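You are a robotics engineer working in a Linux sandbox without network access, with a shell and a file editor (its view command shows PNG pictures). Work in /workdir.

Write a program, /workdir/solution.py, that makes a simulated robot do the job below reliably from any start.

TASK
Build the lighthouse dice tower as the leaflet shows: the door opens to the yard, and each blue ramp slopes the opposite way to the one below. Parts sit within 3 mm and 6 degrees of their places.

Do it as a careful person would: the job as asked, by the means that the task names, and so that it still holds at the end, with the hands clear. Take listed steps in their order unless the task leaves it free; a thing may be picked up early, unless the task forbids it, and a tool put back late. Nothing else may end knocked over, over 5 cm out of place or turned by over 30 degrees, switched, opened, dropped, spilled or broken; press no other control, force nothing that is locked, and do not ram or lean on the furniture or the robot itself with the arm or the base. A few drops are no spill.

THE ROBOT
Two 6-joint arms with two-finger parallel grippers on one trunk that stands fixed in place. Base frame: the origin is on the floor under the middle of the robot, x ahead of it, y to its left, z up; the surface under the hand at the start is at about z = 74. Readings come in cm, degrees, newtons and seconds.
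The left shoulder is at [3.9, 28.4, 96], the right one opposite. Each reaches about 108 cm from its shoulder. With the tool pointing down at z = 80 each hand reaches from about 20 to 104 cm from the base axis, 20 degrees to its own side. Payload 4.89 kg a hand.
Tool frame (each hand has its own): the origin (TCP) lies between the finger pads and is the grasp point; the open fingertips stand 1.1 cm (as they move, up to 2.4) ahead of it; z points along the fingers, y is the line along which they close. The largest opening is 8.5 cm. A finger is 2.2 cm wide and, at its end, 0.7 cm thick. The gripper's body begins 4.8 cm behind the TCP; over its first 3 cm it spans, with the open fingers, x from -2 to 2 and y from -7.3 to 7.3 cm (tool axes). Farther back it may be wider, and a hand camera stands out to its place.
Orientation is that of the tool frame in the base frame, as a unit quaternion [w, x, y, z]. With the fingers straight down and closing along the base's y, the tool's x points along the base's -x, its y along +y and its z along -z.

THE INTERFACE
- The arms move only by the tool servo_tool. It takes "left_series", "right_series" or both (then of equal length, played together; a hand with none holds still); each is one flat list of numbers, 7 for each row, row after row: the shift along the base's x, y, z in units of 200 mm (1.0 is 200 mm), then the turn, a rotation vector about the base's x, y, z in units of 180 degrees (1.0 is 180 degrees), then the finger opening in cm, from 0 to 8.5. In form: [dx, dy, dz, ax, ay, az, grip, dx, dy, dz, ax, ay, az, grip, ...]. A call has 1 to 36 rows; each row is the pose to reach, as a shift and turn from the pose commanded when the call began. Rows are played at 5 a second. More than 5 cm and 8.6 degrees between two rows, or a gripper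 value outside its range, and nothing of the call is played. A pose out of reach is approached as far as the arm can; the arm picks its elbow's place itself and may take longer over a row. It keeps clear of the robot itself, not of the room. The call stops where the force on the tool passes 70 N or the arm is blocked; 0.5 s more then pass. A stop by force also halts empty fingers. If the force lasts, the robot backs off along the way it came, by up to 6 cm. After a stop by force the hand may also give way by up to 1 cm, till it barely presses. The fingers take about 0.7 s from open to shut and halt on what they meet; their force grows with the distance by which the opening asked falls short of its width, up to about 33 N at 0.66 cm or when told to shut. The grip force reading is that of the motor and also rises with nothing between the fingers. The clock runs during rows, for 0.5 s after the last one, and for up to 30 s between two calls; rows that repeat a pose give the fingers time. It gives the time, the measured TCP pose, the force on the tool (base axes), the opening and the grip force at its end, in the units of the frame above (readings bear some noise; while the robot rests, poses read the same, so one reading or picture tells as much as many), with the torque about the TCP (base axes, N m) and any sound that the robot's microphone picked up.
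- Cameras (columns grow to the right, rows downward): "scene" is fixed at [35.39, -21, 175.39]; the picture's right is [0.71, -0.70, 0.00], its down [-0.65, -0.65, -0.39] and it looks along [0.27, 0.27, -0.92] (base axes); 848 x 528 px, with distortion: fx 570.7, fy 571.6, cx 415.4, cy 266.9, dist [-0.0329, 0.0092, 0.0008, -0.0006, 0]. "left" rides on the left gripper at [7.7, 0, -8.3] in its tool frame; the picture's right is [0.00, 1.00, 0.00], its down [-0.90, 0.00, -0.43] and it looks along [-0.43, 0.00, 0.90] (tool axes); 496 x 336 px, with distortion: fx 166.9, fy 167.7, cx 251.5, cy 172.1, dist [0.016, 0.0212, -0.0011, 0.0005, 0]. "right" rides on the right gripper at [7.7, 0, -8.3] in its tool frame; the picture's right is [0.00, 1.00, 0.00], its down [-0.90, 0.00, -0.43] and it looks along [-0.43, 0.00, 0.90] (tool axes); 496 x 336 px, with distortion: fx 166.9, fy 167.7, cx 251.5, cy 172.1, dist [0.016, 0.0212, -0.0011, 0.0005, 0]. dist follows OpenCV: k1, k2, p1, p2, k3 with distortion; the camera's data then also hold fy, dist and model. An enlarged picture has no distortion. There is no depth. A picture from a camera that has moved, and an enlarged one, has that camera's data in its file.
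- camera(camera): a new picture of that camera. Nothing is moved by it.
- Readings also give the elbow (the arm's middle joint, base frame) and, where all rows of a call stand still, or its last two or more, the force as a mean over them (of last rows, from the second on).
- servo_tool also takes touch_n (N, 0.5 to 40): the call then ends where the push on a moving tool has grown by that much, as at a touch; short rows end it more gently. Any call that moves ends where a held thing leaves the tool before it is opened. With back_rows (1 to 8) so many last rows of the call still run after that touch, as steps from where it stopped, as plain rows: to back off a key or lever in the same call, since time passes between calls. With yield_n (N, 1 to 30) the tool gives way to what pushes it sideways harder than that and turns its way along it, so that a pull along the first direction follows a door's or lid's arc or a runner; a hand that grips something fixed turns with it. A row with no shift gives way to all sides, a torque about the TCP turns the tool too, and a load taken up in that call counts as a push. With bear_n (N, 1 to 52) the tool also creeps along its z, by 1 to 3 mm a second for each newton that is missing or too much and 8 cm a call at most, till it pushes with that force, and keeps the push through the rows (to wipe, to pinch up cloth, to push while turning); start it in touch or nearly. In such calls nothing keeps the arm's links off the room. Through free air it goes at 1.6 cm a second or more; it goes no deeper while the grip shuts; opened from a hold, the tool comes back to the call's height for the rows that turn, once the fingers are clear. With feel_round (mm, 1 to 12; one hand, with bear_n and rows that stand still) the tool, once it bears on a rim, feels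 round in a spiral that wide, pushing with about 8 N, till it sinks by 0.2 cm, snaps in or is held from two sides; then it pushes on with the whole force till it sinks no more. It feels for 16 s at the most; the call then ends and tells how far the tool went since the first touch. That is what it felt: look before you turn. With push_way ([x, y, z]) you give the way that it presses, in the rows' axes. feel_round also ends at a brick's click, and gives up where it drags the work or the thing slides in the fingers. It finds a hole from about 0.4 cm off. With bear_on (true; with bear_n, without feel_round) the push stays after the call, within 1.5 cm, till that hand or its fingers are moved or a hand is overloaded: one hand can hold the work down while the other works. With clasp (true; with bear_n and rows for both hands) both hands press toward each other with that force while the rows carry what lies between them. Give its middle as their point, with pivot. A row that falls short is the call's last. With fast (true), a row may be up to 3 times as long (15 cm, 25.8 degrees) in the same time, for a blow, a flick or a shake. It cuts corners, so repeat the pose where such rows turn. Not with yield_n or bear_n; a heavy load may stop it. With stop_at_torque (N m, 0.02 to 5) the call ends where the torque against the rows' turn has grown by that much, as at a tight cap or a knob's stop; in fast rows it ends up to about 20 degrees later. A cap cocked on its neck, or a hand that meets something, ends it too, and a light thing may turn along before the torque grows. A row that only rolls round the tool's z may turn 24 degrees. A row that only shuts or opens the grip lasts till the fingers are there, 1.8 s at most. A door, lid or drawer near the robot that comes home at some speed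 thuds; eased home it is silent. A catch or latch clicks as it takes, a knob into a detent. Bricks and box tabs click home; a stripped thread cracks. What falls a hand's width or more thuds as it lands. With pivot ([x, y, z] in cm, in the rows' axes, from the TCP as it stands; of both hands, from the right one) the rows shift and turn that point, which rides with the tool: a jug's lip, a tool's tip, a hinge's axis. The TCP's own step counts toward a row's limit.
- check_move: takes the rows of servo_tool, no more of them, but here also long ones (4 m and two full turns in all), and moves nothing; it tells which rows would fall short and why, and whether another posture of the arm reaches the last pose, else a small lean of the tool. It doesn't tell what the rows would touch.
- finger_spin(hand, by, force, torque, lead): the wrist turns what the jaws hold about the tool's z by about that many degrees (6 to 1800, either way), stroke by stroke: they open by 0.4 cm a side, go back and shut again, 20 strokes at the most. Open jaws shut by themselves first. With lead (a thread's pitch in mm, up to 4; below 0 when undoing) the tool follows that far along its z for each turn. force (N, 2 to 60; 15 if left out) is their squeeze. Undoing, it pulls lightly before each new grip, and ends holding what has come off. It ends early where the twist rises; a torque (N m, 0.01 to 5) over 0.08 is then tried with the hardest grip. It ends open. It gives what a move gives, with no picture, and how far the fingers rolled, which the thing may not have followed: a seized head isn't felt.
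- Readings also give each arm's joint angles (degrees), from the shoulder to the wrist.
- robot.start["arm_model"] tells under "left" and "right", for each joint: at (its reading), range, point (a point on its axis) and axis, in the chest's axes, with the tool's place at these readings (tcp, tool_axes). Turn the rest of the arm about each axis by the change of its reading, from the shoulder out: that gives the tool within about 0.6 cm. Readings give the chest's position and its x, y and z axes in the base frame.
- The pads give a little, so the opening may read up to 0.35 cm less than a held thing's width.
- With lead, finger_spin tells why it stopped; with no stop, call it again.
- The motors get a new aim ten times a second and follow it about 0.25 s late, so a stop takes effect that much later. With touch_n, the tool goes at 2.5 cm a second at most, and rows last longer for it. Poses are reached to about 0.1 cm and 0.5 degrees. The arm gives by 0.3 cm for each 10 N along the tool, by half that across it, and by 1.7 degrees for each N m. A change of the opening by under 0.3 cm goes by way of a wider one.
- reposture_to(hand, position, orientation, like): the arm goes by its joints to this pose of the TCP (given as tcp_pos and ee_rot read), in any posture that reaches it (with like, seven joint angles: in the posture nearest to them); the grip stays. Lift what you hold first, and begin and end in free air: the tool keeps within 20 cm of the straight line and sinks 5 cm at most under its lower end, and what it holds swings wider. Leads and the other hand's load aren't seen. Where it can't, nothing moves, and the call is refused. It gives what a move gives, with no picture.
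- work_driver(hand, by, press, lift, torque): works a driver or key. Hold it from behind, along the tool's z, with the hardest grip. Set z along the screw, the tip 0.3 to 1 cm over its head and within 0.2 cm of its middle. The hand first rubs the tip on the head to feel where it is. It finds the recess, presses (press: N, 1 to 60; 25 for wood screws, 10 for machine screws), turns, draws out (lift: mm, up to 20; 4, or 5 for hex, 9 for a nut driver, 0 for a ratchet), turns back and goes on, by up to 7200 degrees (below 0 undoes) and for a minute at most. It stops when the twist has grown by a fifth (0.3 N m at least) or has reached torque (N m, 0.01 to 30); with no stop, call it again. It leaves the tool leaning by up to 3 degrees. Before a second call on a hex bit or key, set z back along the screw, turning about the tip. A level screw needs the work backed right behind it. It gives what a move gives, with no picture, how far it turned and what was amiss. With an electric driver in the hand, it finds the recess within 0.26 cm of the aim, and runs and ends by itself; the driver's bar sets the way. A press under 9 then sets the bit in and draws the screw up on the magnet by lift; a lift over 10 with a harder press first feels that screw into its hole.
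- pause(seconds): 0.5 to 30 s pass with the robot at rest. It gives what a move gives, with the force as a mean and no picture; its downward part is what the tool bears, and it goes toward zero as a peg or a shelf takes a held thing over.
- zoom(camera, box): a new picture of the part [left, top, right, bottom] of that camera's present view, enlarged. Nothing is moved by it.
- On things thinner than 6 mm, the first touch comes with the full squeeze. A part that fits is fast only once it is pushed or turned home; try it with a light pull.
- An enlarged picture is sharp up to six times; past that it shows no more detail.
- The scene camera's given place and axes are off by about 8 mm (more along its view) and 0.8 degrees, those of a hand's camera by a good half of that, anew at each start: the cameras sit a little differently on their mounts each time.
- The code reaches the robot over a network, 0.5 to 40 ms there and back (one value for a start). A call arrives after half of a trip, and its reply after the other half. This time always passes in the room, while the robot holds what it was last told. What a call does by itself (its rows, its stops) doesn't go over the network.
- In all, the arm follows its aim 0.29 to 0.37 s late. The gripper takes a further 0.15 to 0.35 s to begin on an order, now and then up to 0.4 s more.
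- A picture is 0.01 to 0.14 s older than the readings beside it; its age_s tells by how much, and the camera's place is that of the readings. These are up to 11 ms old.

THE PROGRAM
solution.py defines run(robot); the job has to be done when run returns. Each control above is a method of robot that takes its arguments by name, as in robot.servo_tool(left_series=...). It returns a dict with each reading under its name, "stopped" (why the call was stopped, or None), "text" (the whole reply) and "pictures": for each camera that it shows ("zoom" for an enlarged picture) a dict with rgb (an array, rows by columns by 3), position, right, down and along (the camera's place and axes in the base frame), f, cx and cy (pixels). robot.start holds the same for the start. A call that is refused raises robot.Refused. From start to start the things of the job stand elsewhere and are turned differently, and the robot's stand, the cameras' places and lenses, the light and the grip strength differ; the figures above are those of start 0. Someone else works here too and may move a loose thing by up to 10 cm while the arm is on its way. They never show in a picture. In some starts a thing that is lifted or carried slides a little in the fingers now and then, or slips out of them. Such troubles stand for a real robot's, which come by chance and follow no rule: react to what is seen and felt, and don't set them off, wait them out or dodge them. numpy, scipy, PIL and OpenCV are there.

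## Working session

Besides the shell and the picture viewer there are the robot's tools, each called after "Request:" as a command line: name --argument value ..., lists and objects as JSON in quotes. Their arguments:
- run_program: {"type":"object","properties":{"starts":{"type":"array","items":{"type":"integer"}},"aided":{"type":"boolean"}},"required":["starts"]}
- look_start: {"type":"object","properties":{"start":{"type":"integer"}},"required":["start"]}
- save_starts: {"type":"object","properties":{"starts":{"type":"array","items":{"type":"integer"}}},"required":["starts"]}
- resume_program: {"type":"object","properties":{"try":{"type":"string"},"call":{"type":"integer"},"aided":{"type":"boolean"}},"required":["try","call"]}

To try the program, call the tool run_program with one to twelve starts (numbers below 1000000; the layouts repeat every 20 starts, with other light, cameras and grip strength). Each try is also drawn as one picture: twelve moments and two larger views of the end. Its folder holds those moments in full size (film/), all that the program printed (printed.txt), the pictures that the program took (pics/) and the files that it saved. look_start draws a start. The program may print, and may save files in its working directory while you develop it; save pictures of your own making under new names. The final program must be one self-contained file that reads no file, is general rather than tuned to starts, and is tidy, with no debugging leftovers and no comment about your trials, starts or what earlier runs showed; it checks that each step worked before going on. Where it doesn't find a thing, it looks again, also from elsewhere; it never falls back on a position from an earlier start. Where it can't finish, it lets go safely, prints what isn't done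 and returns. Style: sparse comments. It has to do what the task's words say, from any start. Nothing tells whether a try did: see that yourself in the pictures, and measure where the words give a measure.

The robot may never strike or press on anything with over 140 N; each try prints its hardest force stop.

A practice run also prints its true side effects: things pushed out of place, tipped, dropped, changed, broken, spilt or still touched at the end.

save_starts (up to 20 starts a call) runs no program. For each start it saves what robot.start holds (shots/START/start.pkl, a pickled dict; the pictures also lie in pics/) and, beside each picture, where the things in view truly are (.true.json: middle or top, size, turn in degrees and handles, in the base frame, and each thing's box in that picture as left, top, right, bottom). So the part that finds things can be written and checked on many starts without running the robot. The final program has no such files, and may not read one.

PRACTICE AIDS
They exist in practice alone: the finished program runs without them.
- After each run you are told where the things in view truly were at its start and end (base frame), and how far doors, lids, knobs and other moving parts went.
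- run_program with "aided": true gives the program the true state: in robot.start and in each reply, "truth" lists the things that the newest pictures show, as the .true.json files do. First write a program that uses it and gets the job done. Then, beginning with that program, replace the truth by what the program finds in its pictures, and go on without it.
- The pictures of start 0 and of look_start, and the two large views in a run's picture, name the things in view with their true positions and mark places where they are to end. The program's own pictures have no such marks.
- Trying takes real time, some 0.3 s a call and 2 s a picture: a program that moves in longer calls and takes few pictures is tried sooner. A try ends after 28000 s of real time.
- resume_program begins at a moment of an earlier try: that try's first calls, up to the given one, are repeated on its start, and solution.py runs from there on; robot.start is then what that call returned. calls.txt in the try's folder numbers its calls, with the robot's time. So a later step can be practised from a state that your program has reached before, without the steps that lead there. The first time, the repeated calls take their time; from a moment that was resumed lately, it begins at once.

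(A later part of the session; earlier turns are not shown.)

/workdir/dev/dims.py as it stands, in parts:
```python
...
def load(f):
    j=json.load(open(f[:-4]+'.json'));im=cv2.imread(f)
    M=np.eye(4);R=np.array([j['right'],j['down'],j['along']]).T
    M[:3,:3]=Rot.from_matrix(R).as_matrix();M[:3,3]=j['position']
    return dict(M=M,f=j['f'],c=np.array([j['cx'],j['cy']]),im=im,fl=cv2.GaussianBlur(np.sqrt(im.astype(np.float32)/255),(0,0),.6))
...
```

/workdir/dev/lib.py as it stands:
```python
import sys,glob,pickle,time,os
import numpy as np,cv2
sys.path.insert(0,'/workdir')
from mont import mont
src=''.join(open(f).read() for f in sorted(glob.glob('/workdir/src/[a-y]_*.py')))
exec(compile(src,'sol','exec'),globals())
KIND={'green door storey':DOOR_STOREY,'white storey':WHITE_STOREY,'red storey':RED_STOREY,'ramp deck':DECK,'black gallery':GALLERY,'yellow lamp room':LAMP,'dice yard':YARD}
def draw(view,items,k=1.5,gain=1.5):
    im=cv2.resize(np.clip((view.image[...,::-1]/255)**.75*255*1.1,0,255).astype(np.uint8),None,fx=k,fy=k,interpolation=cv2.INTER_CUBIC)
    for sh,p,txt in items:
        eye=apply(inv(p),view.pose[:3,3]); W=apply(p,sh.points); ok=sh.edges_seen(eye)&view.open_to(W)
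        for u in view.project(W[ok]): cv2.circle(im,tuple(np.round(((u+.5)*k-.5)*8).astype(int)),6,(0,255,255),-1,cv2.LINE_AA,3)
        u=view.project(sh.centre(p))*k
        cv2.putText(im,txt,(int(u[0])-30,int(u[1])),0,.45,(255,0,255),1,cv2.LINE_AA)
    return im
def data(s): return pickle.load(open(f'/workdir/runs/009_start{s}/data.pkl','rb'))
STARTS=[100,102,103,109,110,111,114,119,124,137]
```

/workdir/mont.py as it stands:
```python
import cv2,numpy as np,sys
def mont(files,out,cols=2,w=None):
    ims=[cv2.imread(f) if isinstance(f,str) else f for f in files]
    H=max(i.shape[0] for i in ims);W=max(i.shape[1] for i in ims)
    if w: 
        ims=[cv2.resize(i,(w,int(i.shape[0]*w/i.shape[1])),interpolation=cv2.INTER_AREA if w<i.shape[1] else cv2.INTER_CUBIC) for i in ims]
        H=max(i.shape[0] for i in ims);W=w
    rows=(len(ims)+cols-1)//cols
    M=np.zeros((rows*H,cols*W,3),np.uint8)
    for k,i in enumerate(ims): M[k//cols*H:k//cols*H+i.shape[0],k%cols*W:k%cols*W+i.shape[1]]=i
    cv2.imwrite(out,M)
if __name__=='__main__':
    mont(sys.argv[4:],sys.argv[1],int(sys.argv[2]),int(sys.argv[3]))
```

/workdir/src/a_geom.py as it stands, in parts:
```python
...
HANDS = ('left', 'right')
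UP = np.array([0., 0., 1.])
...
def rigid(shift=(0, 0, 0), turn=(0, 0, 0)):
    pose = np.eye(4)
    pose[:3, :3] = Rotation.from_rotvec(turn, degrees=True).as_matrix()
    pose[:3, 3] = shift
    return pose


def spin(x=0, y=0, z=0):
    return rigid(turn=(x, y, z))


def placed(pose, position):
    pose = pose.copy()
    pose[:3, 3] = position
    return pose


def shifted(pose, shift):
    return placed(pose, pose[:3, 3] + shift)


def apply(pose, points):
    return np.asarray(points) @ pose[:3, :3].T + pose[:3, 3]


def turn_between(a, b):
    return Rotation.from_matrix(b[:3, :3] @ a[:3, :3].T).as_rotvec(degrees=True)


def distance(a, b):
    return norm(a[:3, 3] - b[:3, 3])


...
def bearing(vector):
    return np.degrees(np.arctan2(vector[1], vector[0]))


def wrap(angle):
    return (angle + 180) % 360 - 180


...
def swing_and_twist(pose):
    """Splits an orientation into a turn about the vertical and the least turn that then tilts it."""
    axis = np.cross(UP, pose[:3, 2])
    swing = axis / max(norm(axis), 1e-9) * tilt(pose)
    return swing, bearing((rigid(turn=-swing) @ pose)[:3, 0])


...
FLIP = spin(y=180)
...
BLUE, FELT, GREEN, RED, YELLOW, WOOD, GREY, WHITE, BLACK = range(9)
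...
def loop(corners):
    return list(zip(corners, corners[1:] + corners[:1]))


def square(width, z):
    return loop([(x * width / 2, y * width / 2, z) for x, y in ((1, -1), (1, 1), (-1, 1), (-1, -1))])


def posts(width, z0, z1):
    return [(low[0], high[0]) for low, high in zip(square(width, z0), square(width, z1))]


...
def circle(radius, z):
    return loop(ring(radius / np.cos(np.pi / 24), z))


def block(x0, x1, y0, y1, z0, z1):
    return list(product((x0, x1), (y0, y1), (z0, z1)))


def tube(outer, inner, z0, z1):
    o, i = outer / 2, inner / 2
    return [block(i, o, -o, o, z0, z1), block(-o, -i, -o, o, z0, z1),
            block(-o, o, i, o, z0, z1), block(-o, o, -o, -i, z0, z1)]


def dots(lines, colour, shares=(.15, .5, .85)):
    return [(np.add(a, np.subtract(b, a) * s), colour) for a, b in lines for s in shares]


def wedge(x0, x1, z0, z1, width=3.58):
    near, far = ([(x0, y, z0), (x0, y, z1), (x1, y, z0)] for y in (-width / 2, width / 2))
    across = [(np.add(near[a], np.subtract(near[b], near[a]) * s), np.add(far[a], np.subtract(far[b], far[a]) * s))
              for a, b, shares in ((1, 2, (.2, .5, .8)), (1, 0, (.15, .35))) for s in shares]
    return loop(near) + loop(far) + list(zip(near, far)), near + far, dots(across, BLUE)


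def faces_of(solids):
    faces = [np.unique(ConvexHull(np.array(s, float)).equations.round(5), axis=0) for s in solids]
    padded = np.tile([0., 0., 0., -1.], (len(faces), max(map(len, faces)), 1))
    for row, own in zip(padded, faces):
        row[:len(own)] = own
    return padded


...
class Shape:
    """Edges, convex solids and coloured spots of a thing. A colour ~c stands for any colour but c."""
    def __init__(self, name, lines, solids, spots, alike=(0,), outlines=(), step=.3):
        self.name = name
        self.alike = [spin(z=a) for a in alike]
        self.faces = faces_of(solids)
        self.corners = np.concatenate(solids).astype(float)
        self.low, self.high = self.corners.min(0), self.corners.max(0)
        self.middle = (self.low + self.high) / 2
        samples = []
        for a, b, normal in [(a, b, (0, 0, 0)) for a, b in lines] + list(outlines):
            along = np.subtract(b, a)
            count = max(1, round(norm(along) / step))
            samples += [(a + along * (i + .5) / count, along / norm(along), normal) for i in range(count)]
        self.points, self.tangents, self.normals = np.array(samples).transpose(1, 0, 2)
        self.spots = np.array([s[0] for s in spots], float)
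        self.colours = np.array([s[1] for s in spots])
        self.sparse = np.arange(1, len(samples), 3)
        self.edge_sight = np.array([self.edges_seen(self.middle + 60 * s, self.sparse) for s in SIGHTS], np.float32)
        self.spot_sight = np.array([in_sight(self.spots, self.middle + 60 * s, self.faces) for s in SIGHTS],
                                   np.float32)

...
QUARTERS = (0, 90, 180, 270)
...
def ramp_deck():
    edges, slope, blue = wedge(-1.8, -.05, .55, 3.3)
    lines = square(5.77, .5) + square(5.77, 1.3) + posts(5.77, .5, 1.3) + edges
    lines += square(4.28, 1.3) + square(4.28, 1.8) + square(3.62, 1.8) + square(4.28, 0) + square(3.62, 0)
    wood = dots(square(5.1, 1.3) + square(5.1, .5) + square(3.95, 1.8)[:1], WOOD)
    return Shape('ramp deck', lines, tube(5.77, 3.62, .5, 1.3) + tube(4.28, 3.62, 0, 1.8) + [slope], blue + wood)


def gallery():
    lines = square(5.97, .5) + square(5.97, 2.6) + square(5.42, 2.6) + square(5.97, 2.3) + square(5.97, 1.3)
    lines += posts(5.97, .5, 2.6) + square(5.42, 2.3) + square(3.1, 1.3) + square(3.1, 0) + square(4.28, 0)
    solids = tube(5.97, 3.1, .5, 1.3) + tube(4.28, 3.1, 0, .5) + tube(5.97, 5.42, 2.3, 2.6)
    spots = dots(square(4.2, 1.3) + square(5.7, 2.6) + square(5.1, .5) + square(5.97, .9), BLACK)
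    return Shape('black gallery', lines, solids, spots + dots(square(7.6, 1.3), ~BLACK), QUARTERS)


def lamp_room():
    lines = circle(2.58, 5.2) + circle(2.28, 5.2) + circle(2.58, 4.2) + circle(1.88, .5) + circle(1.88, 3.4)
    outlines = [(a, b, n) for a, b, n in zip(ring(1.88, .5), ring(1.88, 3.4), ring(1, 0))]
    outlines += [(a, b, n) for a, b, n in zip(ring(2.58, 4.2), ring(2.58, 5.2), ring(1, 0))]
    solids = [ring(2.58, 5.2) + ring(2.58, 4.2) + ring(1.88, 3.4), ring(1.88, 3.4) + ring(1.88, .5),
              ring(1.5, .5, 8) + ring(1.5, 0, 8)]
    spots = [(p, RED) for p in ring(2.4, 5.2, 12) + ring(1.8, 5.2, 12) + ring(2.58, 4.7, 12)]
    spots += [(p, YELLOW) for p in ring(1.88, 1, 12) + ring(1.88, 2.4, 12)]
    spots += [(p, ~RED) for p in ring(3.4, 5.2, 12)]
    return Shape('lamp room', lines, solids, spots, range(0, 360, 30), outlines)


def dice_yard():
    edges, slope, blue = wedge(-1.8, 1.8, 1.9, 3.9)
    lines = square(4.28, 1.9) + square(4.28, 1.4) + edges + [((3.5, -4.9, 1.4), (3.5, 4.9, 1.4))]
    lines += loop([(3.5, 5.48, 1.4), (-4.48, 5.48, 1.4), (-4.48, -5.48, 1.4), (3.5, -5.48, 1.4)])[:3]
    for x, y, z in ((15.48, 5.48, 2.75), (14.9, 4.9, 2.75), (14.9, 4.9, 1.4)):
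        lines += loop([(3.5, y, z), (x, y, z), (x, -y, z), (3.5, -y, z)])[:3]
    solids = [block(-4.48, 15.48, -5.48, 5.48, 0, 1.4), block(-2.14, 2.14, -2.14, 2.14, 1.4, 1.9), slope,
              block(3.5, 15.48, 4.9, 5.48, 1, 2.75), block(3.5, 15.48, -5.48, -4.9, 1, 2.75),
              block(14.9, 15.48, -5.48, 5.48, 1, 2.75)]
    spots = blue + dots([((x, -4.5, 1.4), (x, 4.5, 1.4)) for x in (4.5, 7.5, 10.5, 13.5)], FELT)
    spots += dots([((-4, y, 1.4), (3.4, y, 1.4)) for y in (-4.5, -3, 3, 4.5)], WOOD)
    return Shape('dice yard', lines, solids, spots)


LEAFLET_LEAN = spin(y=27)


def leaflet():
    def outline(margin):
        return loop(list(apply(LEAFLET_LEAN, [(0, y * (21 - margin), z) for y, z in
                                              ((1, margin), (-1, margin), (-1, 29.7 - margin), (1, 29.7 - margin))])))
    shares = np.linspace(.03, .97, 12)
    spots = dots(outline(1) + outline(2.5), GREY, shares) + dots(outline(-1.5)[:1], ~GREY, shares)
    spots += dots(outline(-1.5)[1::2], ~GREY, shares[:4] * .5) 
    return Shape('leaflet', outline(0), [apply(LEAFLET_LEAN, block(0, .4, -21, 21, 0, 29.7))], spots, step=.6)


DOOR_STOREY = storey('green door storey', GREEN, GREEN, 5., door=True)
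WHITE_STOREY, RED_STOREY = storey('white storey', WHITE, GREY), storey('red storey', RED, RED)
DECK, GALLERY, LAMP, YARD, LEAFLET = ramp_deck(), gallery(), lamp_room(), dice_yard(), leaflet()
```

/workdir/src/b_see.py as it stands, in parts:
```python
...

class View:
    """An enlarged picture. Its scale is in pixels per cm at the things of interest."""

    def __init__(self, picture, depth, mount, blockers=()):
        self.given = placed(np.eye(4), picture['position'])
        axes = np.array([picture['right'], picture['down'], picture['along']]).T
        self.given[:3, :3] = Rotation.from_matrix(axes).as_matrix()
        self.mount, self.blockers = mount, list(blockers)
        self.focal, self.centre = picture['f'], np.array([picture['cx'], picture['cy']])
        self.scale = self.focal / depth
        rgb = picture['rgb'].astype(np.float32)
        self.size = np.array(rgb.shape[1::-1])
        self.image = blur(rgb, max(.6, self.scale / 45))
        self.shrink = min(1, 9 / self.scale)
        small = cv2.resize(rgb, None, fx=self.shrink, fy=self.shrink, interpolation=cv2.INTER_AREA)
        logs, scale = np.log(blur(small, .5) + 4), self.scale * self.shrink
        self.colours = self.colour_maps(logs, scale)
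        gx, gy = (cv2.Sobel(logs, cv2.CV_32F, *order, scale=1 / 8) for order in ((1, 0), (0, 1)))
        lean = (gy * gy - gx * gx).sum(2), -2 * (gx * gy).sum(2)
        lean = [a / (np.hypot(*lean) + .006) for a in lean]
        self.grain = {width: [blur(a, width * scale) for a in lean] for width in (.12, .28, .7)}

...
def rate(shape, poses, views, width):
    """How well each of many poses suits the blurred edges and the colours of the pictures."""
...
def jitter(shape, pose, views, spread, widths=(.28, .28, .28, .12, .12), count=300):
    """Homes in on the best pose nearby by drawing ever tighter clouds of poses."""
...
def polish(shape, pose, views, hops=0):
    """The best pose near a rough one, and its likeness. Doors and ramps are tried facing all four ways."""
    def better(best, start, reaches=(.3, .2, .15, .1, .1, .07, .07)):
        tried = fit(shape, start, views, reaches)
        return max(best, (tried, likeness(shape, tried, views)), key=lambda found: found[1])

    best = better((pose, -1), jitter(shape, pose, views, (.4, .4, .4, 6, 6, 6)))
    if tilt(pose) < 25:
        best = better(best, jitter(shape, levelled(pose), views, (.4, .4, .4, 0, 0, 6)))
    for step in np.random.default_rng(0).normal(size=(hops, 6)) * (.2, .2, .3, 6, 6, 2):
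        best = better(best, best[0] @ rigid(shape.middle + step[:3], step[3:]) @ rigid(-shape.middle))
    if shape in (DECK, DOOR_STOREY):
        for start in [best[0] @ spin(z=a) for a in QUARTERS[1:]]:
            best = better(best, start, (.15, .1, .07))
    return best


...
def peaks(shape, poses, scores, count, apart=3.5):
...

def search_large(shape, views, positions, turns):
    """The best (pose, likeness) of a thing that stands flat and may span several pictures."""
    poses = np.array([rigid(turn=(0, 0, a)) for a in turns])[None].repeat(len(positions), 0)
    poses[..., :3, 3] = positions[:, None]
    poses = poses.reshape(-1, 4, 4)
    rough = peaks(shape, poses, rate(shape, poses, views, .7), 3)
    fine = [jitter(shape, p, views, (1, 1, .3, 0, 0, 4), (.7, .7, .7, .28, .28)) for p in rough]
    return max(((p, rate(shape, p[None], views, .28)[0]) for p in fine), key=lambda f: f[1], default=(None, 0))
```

```bash
cd /workdir; python3 - <<'E'
s=open('src/a_geom.py').read()
s=s.replace("wedge(-1.8, -.05, .55, 3.3)","wedge(-1.79, -.08, .62, 3.3)")
a=s.index('def gallery');b=s.index('def lamp_room')
s=s[:a]+'''def gallery():
    lines = [line for z in (.55, 1.37, 2.28, 2.6) for line in square(5.96, z)] + posts(5.96, .55, 2.6)
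    lines += square(5.42, 2.6) + square(5.42, 2.28) + square(3.07, 1.39) + square(3.09, 0) + square(4.28, 0)
    solids = tube(5.96, 3.09, .55, 1.37) + tube(4.28, 3.09, 0, .55) + tube(5.96, 5.42, 2.28, 2.6)
    spots = dots(square(4.2, 1.37) + square(5.7, 2.6) + square(5.1, .55) + square(5.96, .9), BLACK)
    return Shape('black gallery', lines, solids, spots + dots(square(7.6, 1.3), ~BLACK), QUARTERS)


'''+s[b:]
s=s.replace("circle(1.88, .5) +","circle(1.88, .58) +")
s=s.replace("edges, slope, blue = wedge(-1.8, 1.8, 1.9, 3.9)","edges, slope, _ = wedge(-1.8, 1.8, 1.9, 3.9)").replace("spots = blue + dots([((x, -4.5","spots = dots([((x, -4.5")
a=s.index('LEAFLET_LEAN =');b=s.index('DOOR_STOREY =')
s=s[:a]+'''def leaflet():
    def outline(margin):
        return loop([(0, y * (21 - margin), z)
                     for y, z in ((1, margin), (-1, margin), (-1, 29.7 - margin), (1, 29.7 - margin))])

    shares = np.linspace(.03, .97, 12)
    spots = dots(outline(1) + outline(2.5), GREY, shares) + dots(outline(-1.5)[:1], ~GREY, shares)
    spots += dots([((0, y, 0), (0, y, 5)) for y in (-22.5, 22.5)], ~GREY)
    return Shape('leaflet', outline(0), [block(0, 3, -21, 21, 0, 29.7)], spots, step=.6)


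'''+s[b:]
s=s.replace("""        self.middle = (self.low + self.high) / 2
""","""        self.middle = (self.low + self.high) / 2
        self.boxes = np.array([(np.min(s, 0), np.max(s, 0)) for s in solids], float)
""")
s=s.replace("range(0, 360, 30), outlines)","range(0, 360, 45), outlines)")
s+='''LEAFLET_LEAN = spin(y=27)

# The leaflet's steps, each with its turn on the yard: local +x is the way a door opens or a ramp descends.
STEPS = [(DOOR_STOREY, 0), (DECK, 180), (WHITE_STOREY, 0), (DECK, 0), (RED_STOREY, 0), (DECK, 180),
         (WHITE_STOREY, 0), (GALLERY, 0), (LAMP, 0)]
RISE = {YARD: 1.4, DOOR_STOREY: 4.5, DECK: 1.3, WHITE_STOREY: 3.5, RED_STOREY: 3.5, GALLERY: .85}
LIP = .5
'''
open('src/a_geom.py','w').write(s)
s=open('src/b_see.py').read()
a=s.index('def search_large(')
s=s[:a]+'''def search_large(shape, views, positions, orientations):
    """The best (pose, rating) of a thing on the table that may span several pictures."""
    if not len(positions):
        return None, 0
    poses = np.tile(orientations, (len(positions), 1, 1, 1))
    poses[..., :3, 3] = positions[:, None]
    poses = poses.reshape(-1, 4, 4)
    rough = peaks(shape, poses, rate(shape, poses, views, .7), 4)
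    fine = [jitter(shape, p, views, (1, 1, .3, 0, 0, 4), (.7, .7, .7, .28, .28)) for p in rough]
    return max(((p, rate(shape, p[None], views, .28)[0]) for p in fine), key=lambda f: f[1], default=(None, 0))
'''
s=s.replace('''    for step in np.random.default_rng(0).normal(size=(hops, 6)) * (.2, .2, .3, 6, 6, 2):
        best = better(best, best[0] @ rigid(shape.middle + step[:3], step[3:]) @ rigid(-shape.middle))
''','''    for step in np.random.default_rng(0).normal(size=(hops, 7)) * (.15, .15, .1, 6, 6, 1, .03):
        start = best[0] @ rigid(UP * shape.high + step[:3], step[3:6]) @ rigid(-UP * shape.high)
        best = better(best, shifted(start, (shape.centre(start) - views[0].pose[:3, 3]) * step[6]))
''')
open('src/b_see.py','w').write(s)
E
cat > src/c_arm.py <<'E'


# ---------------------------------------------------------------- arms

class Trouble(Exception):
    """A step did not go as planned."""


def tip_ahead(opening):
    return 2.4 - 1.3 * (opening / 8.5) ** 2.4


def finger_blocks(opening):
    tip, half = tip_ahead(opening), opening / 2
    return [b for s in (-1, 1) for b in (block(-1.25, 1.25, s * (half - .12), s * (half + 1.5), tip - 4, tip + .1),
                                         block(-2, 2, s * (half - .5), s * 7.3, -8, tip - 4))]


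def hand_balls(opening):
    """Balls (x, y, z, radius) in the tool frame that cover the fingers, the gripper and its camera."""
    tip, half = tip_ahead(opening), opening / 2
    balls = [(0, 0, -9.5, 4.2), (0, 0, -14, 4.5), (0, 0, -19, 4.8), (5, 0, -12, 2.6)]
    balls += [(0, y, -6.5, 2.1) for y in (-5.2, -2.6, 0, 2.6, 5.2)] + [(8.3, y, -9.8, 2.7) for y in (-.8, .8)]
    for s in (-1, 1):
        balls += [(x, s * (half + .35), tip - .25, .25) for x in (-.85, 0, .85)]
        balls += [(x, s * (half + .7), tip - z, .7) for x in (-.5, .5) for z in (1.3, 2.5)]
        balls.append((0, s * (half + 1.2), -3, 1.6))
    return np.array(balls)


def backed(tool, length):
    return tool @ rigid((0, 0, -length))


class Arm:
    def __init__(self, robot, hand):
        self.robot, self.hand, self.reply = robot, hand, robot.start
        self.side = 1 if hand == 'left' else -1
        self.grip, self.load = 8.5, None
        model, chest = robot.start['arm_model'][hand], rigid(robot.start['chest position'])
        chest[:3, :3] = np.transpose(robot.start['chest axes'])
        self.used = norm(model['axis'], axis=1) > .5
        axes = np.array(model['axis'])[self.used] @ chest[:3, :3].T
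        self.axes, self.pivots = axes / norm(axes, axis=1)[:, None], apply(chest, model['point'])[self.used]
        self.rest, self.limits = np.array(model['at'])[self.used], np.array(model['range'], float)[self.used].T
        self.limits += [[4, 4, 20, 4, 0, 6], [-4, -4, -8, -4, 0, -6]]
        self.limits[:, 4] = 25, 155
        self.rest_pose = placed(self.pose, apply(chest, model['tcp']))
        self.twists = np.zeros((6, 4, 4))
        self.twists[:, :3, :3] = np.cross(np.eye(3), self.axes[:, None])
        self.twists[:, :3, 3] = np.cross(self.pivots, self.axes)
        self.lens = robot.start['pictures'][hand]
        self.camera, self.mount = inv(self.pose) @ camera_pose(self.lens), np.eye(4)

    def reading(self, name):
        return self.reply[f'{self.hand}_{name}']

    @property
    def pose(self):
        pose = rigid(self.reading('tcp_pos'))
        pose[:3, :3] = Rotation.from_quat(np.roll(self.reading('ee_rot'), -1)).as_matrix()
        return pose

    @property
    def joints(self):
        return np.array(self.reading('joint angles'))[self.used]

    def forward(self, joints):
        angles = np.radians(joints - self.rest)[:, None, None]
        chain = np.eye(4) + np.sin(angles) * self.twists + (1 - np.cos(angles)) * (self.twists @ self.twists)
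        for k in range(1, 6):
            chain[k] = chain[k - 1] @ chain[k]
        axes, pivots = ((chain[:, :3, :3] @ a[..., None])[..., 0] for a in (self.axes, self.pivots))
        return chain[5] @ self.rest_pose, axes, pivots + chain[:, :3, 3]

    def solve(self, pose, seed=None):
        """Joint angles for a tool pose in the usual posture, or None. With a seed, the wrist may not unwind."""
        joints = seed
        if seed is None:
            swing = bearing(pose[:3, 3] - self.pivots[0]) - bearing(self.rest_pose[:3, 3] - self.pivots[0])
            twist = swing_and_twist(pose @ inv(self.rest_pose))[1] - swing
            joints = self.rest + (swing * self.axes[0, 2], 0, 0, 0, 0, twist * self.axes[5, 2])
        for _ in range(16):
            now, axes, pivots = self.forward(joints)
            error = np.r_[(pose[:3, 3] - now[:3, 3]) / 30, np.radians(turn_between(now, pose))]
            if norm(error) < .002:
                if seed is None:
                    joints[5] = wrap(joints[5])
                return joints if ((joints > self.limits[0]) & (joints < self.limits[1])).all() else None
            slopes = np.vstack([np.cross(axes, now[:3, 3] - pivots).T / 30, axes.T])
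            step = np.degrees(np.linalg.solve(slopes.T @ slopes + 1e-3 * np.eye(6), slopes.T @ error))
            joints = joints + step * min(1, 25 / abs(step).max())
        return None

    def link_balls(self, joints):
        """Balls that cover the forearm (the first five) and the wrist."""
        _, axes, pivots = self.forward(joints)
        forearm = np.linspace(pivots[2], pivots[3], 5)
        wrist = [pivots[4], pivots[4] - 3 * axes[4] * self.side, (pivots[3] + pivots[4]) / 2]
        return np.c_[np.vstack([forearm, wrist, pivots[4] + 10 * axes[4] * self.side]), np.full(9, 5.2)]

    def sweep(self, start, end, twist=0., step=4.):
        """Poses from start to end, turning about the vertical by the amount that is nearest to twist."""
        (swing0, twist0), (swing1, twist1) = swing_and_twist(start @ FLIP), swing_and_twist(end @ FLIP)
        twist += wrap(twist1 - twist0 - twist)
        count = int(max(distance(start, end) / step, (abs(twist) + norm(swing1 - swing0)) / 7.5)) + 1
        return [rigid(start[:3, 3] * (1 - s) + end[:3, 3] * s, swing0 * (1 - s) + swing1 * s)
                @ spin(z=twist0 + twist * s) @ FLIP for s in np.arange(1, count + 1) / count]

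    def play(self, poses, grip=None, touch=None):
        """Runs through the poses. Tells whether it got to the end without a touch."""
        self.grip = self.grip if grip is None else float(min(grip, 8.5))
        for first in range(0, len(poses), 22):
            start, rows = self.pose, []
            for pose in poses[first:first + 22]:
                rows += [*(pose[:3, 3] - start[:3, 3]) / 20, *turn_between(start, pose) / 180, self.grip]
            self.reply = self.robot.servo_tool(**{f'{self.hand}_series': [float(r) for r in rows]},
                                               **({'touch_n': touch} if touch else {}))
            if self.load and self.reading('opening') < WIDTH[self.load.shape] - .8:
                raise Trouble(f'the {self.load.shape.name} slipped out')
            if touch and self.reply['stopped']:
                return False
            if distance(self.pose, pose) > 1.5 or norm(turn_between(self.pose, pose)) > 6:
                raise Trouble(f'the {self.hand} arm did not get through')
        return True

    def glide(self, end, step=3., touch=None):
        return self.play(self.sweep(self.pose, end, step=step) + [end], touch=touch)

    def settle(self, goal, tolerance=.03):
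        for _ in range(7):
            error = goal[:3, 3] - self.pose[:3, 3]
            if abs(error[:2]).max() < tolerance and abs(error[2]) < .1 and norm(turn_between(self.pose, goal)) < .4:
                return
            self.glide(goal, 1)

    def set_grip(self, opening):
        self.play([self.pose] * 5, opening)

    def blockers(self, tool, with_load=True):
        fingers = [(faces_of(finger_blocks(self.reading('opening'))), tool)]
        return fingers + ([(self.load.shape.faces, tool @ self.load.pose)] if self.load and with_load else [])

    def zoom_box(self, tool, point, field):
        x, y, depth = apply(inv(tool @ self.camera @ self.mount), point)
        size = np.array(self.lens['rgb'].shape[1::-1])
        centre = np.array([x, y]) / depth * self.lens['f'] + (self.lens['cx'], self.lens['cy'])
        half = np.broadcast_to(field, 2) * self.lens['f'] / depth / 2
        return np.r_[np.maximum(centre - half, 0), np.minimum(centre + half, size)].round(), depth

    def look(self, point, field, hiding=(), with_load=True):
        """An enlarged picture that spans the field, in cm, around the point."""
        box, depth = self.zoom_box(self.pose, point, field)
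        picture = self.robot.zoom(camera=self.hand, box=[int(b) for b in box])['pictures']['zoom']
        blockers = self.blockers(self.pose, with_load) + [(t.shape.faces, t.pose) for t in hiding]
        return View(picture, depth, self.mount, blockers)

    def aimed(self, point, length, yaw, lean=0, roll=0, off=24, aside=0):
        """The tool pose that has the point at this length from the camera, off degrees off the fingers' way."""
        turn = spin(z=yaw) @ spin(y=-lean) @ spin(x=roll) @ FLIP
        ray = (spin(y=-off) @ spin(x=aside))[:3, 2]
        return placed(turn, point - apply(turn, self.camera[:3, 3] + ray * length))
E
python3 - <<'E'
s=open('/workdir/src/b_see.py').read()
s=s.replace('''        self.given = placed(np.eye(4), picture['position'])
        axes = np.array([picture['right'], picture['down'], picture['along']]).T
        self.given[:3, :3] = Rotation.from_matrix(axes).as_matrix()
        self.mount, self.blockers = mount, list(blockers)
''','''        self.given, self.mount, self.blockers = camera_pose(picture), mount, list(blockers)
''').replace('''class View:''','''def camera_pose(picture):
    axes = np.transpose([picture['right'], picture['down'], picture['along']])
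    return rigid(picture['position'], Rotation.from_matrix(axes).as_rotvec(degrees=True))


class View:''')
open('/workdir/src/b_see.py','w').write(s)
E
cat > dev/t7.py <<'E'
from lib import *
np.set_printoptions(suppress=True,precision=2,linewidth=150)
class R: pass
for s in (0,5):
  r=R(); r.start=pickle.load(open(f'/workdir/shots/{s}/start.pkl','rb'))
  for h in HANDS:
    a=Arm(r,h); print(h,a.joints,a.camera[:3,3]); T,ax,pv=a.forward(a.joints); print(pv,ax[4]); print(a.link_balls(a.joints)[4:])
    t=time.time()
    for p in [rigid((60,0,80),(0,0,90))@FLIP,rigid((98,-32*-a.side,76))@spin(y=-30)@FLIP,rigid((40,20*a.side,80),(0,0,-150))@spin(y=45)@FLIP,rigid((98,-32*-a.side,76))@FLIP]: print(a.solve(p))
    print(time.time()-t)
    if s: break
E
cd dev; python3 t7.py
```

```text
left [ 8.8 -0.3 99.2 98.9 90.   8.8] [ 7.66  0.01 -8.24]
[[  5.98  42.    95.99]
 [  3.88  28.36  95.99]
 [  5.65  41.35 138.49]
 [ 43.93  35.43 132.43]
 [ 41.99  22.88 132.43]
 [ 51.88  21.36 122.43]] [ 0.99 -0.15 -0.  ]
[[ 43.93  35.43 132.43   5.2 ]
 [ 41.99  22.88 132.43   5.2 ]
 [ 39.02  23.34 132.43   5.2 ]
 [ 42.96  29.16 132.43   5.2 ]
 [ 51.87  21.36 132.43   5.2 ]]
[ 26.6   39.    90.27 129.27  90.   116.62]
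[ -2.42  64.71  59.76 154.45  88.78  -2.07]
[  36.09   30.92  145.61  198.6   130.26 -122.07]
None
0.015772342681884766
right [ -2.7  17.1  91.7 108.8  90.   -2.7] [ 7.65  0.07 -8.31]
[[  6.02 -42.    95.99]
 [  6.66 -28.22  95.99]
 [ 18.53 -41.88 136.61]
 [ 55.6  -43.62 123.98]
 [ 56.2  -30.93 123.98]
 [ 66.18 -31.39 113.98]] [-1.    0.05 -0.  ]
[[ 55.6  -43.62 123.98   5.2 ]
 [ 56.2  -30.93 123.98   5.2 ]
 [ 53.2  -30.79 123.98   5.2 ]
 [ 55.9  -37.27 123.98   5.2 ]
 [ 66.19 -31.4  123.98   5.2 ]]
[ 26.56  38.96  90.35 129.32  89.99 -63.46]
[ -2.47  64.66  59.87 154.51  88.79  -2.16]
None
None
0.01445150375366211
left [-17.8   6.1 100.4 106.5  90.  -17.8] [ 7.59  0.   -8.22]
[[  6.    41.99  95.99]
 [ 10.22  28.85  95.99]
 [ 10.52  42.7  138.25]
 [ 46.3   54.2  127.11]
 [ 50.19  42.11 127.11]
 [ 59.71  45.16 117.11]] [ 0.95  0.31 -0.  ]
[[ 46.3   54.2  127.11   5.2 ]
 [ 50.19  42.11 127.11   5.2 ]
 [ 47.33  41.19 127.11   5.2 ]
 [ 48.25  48.15 127.11   5.2 ]
 [ 59.71  45.16 127.11   5.2 ]]
[ 26.57  38.96  90.34 129.31  90.   116.57]
[ -2.45  64.61  59.92 154.51  88.77  -2.12]
[  36.07   30.85  145.61  198.55  130.28 -122.11]
None
0.014441967010498047
```

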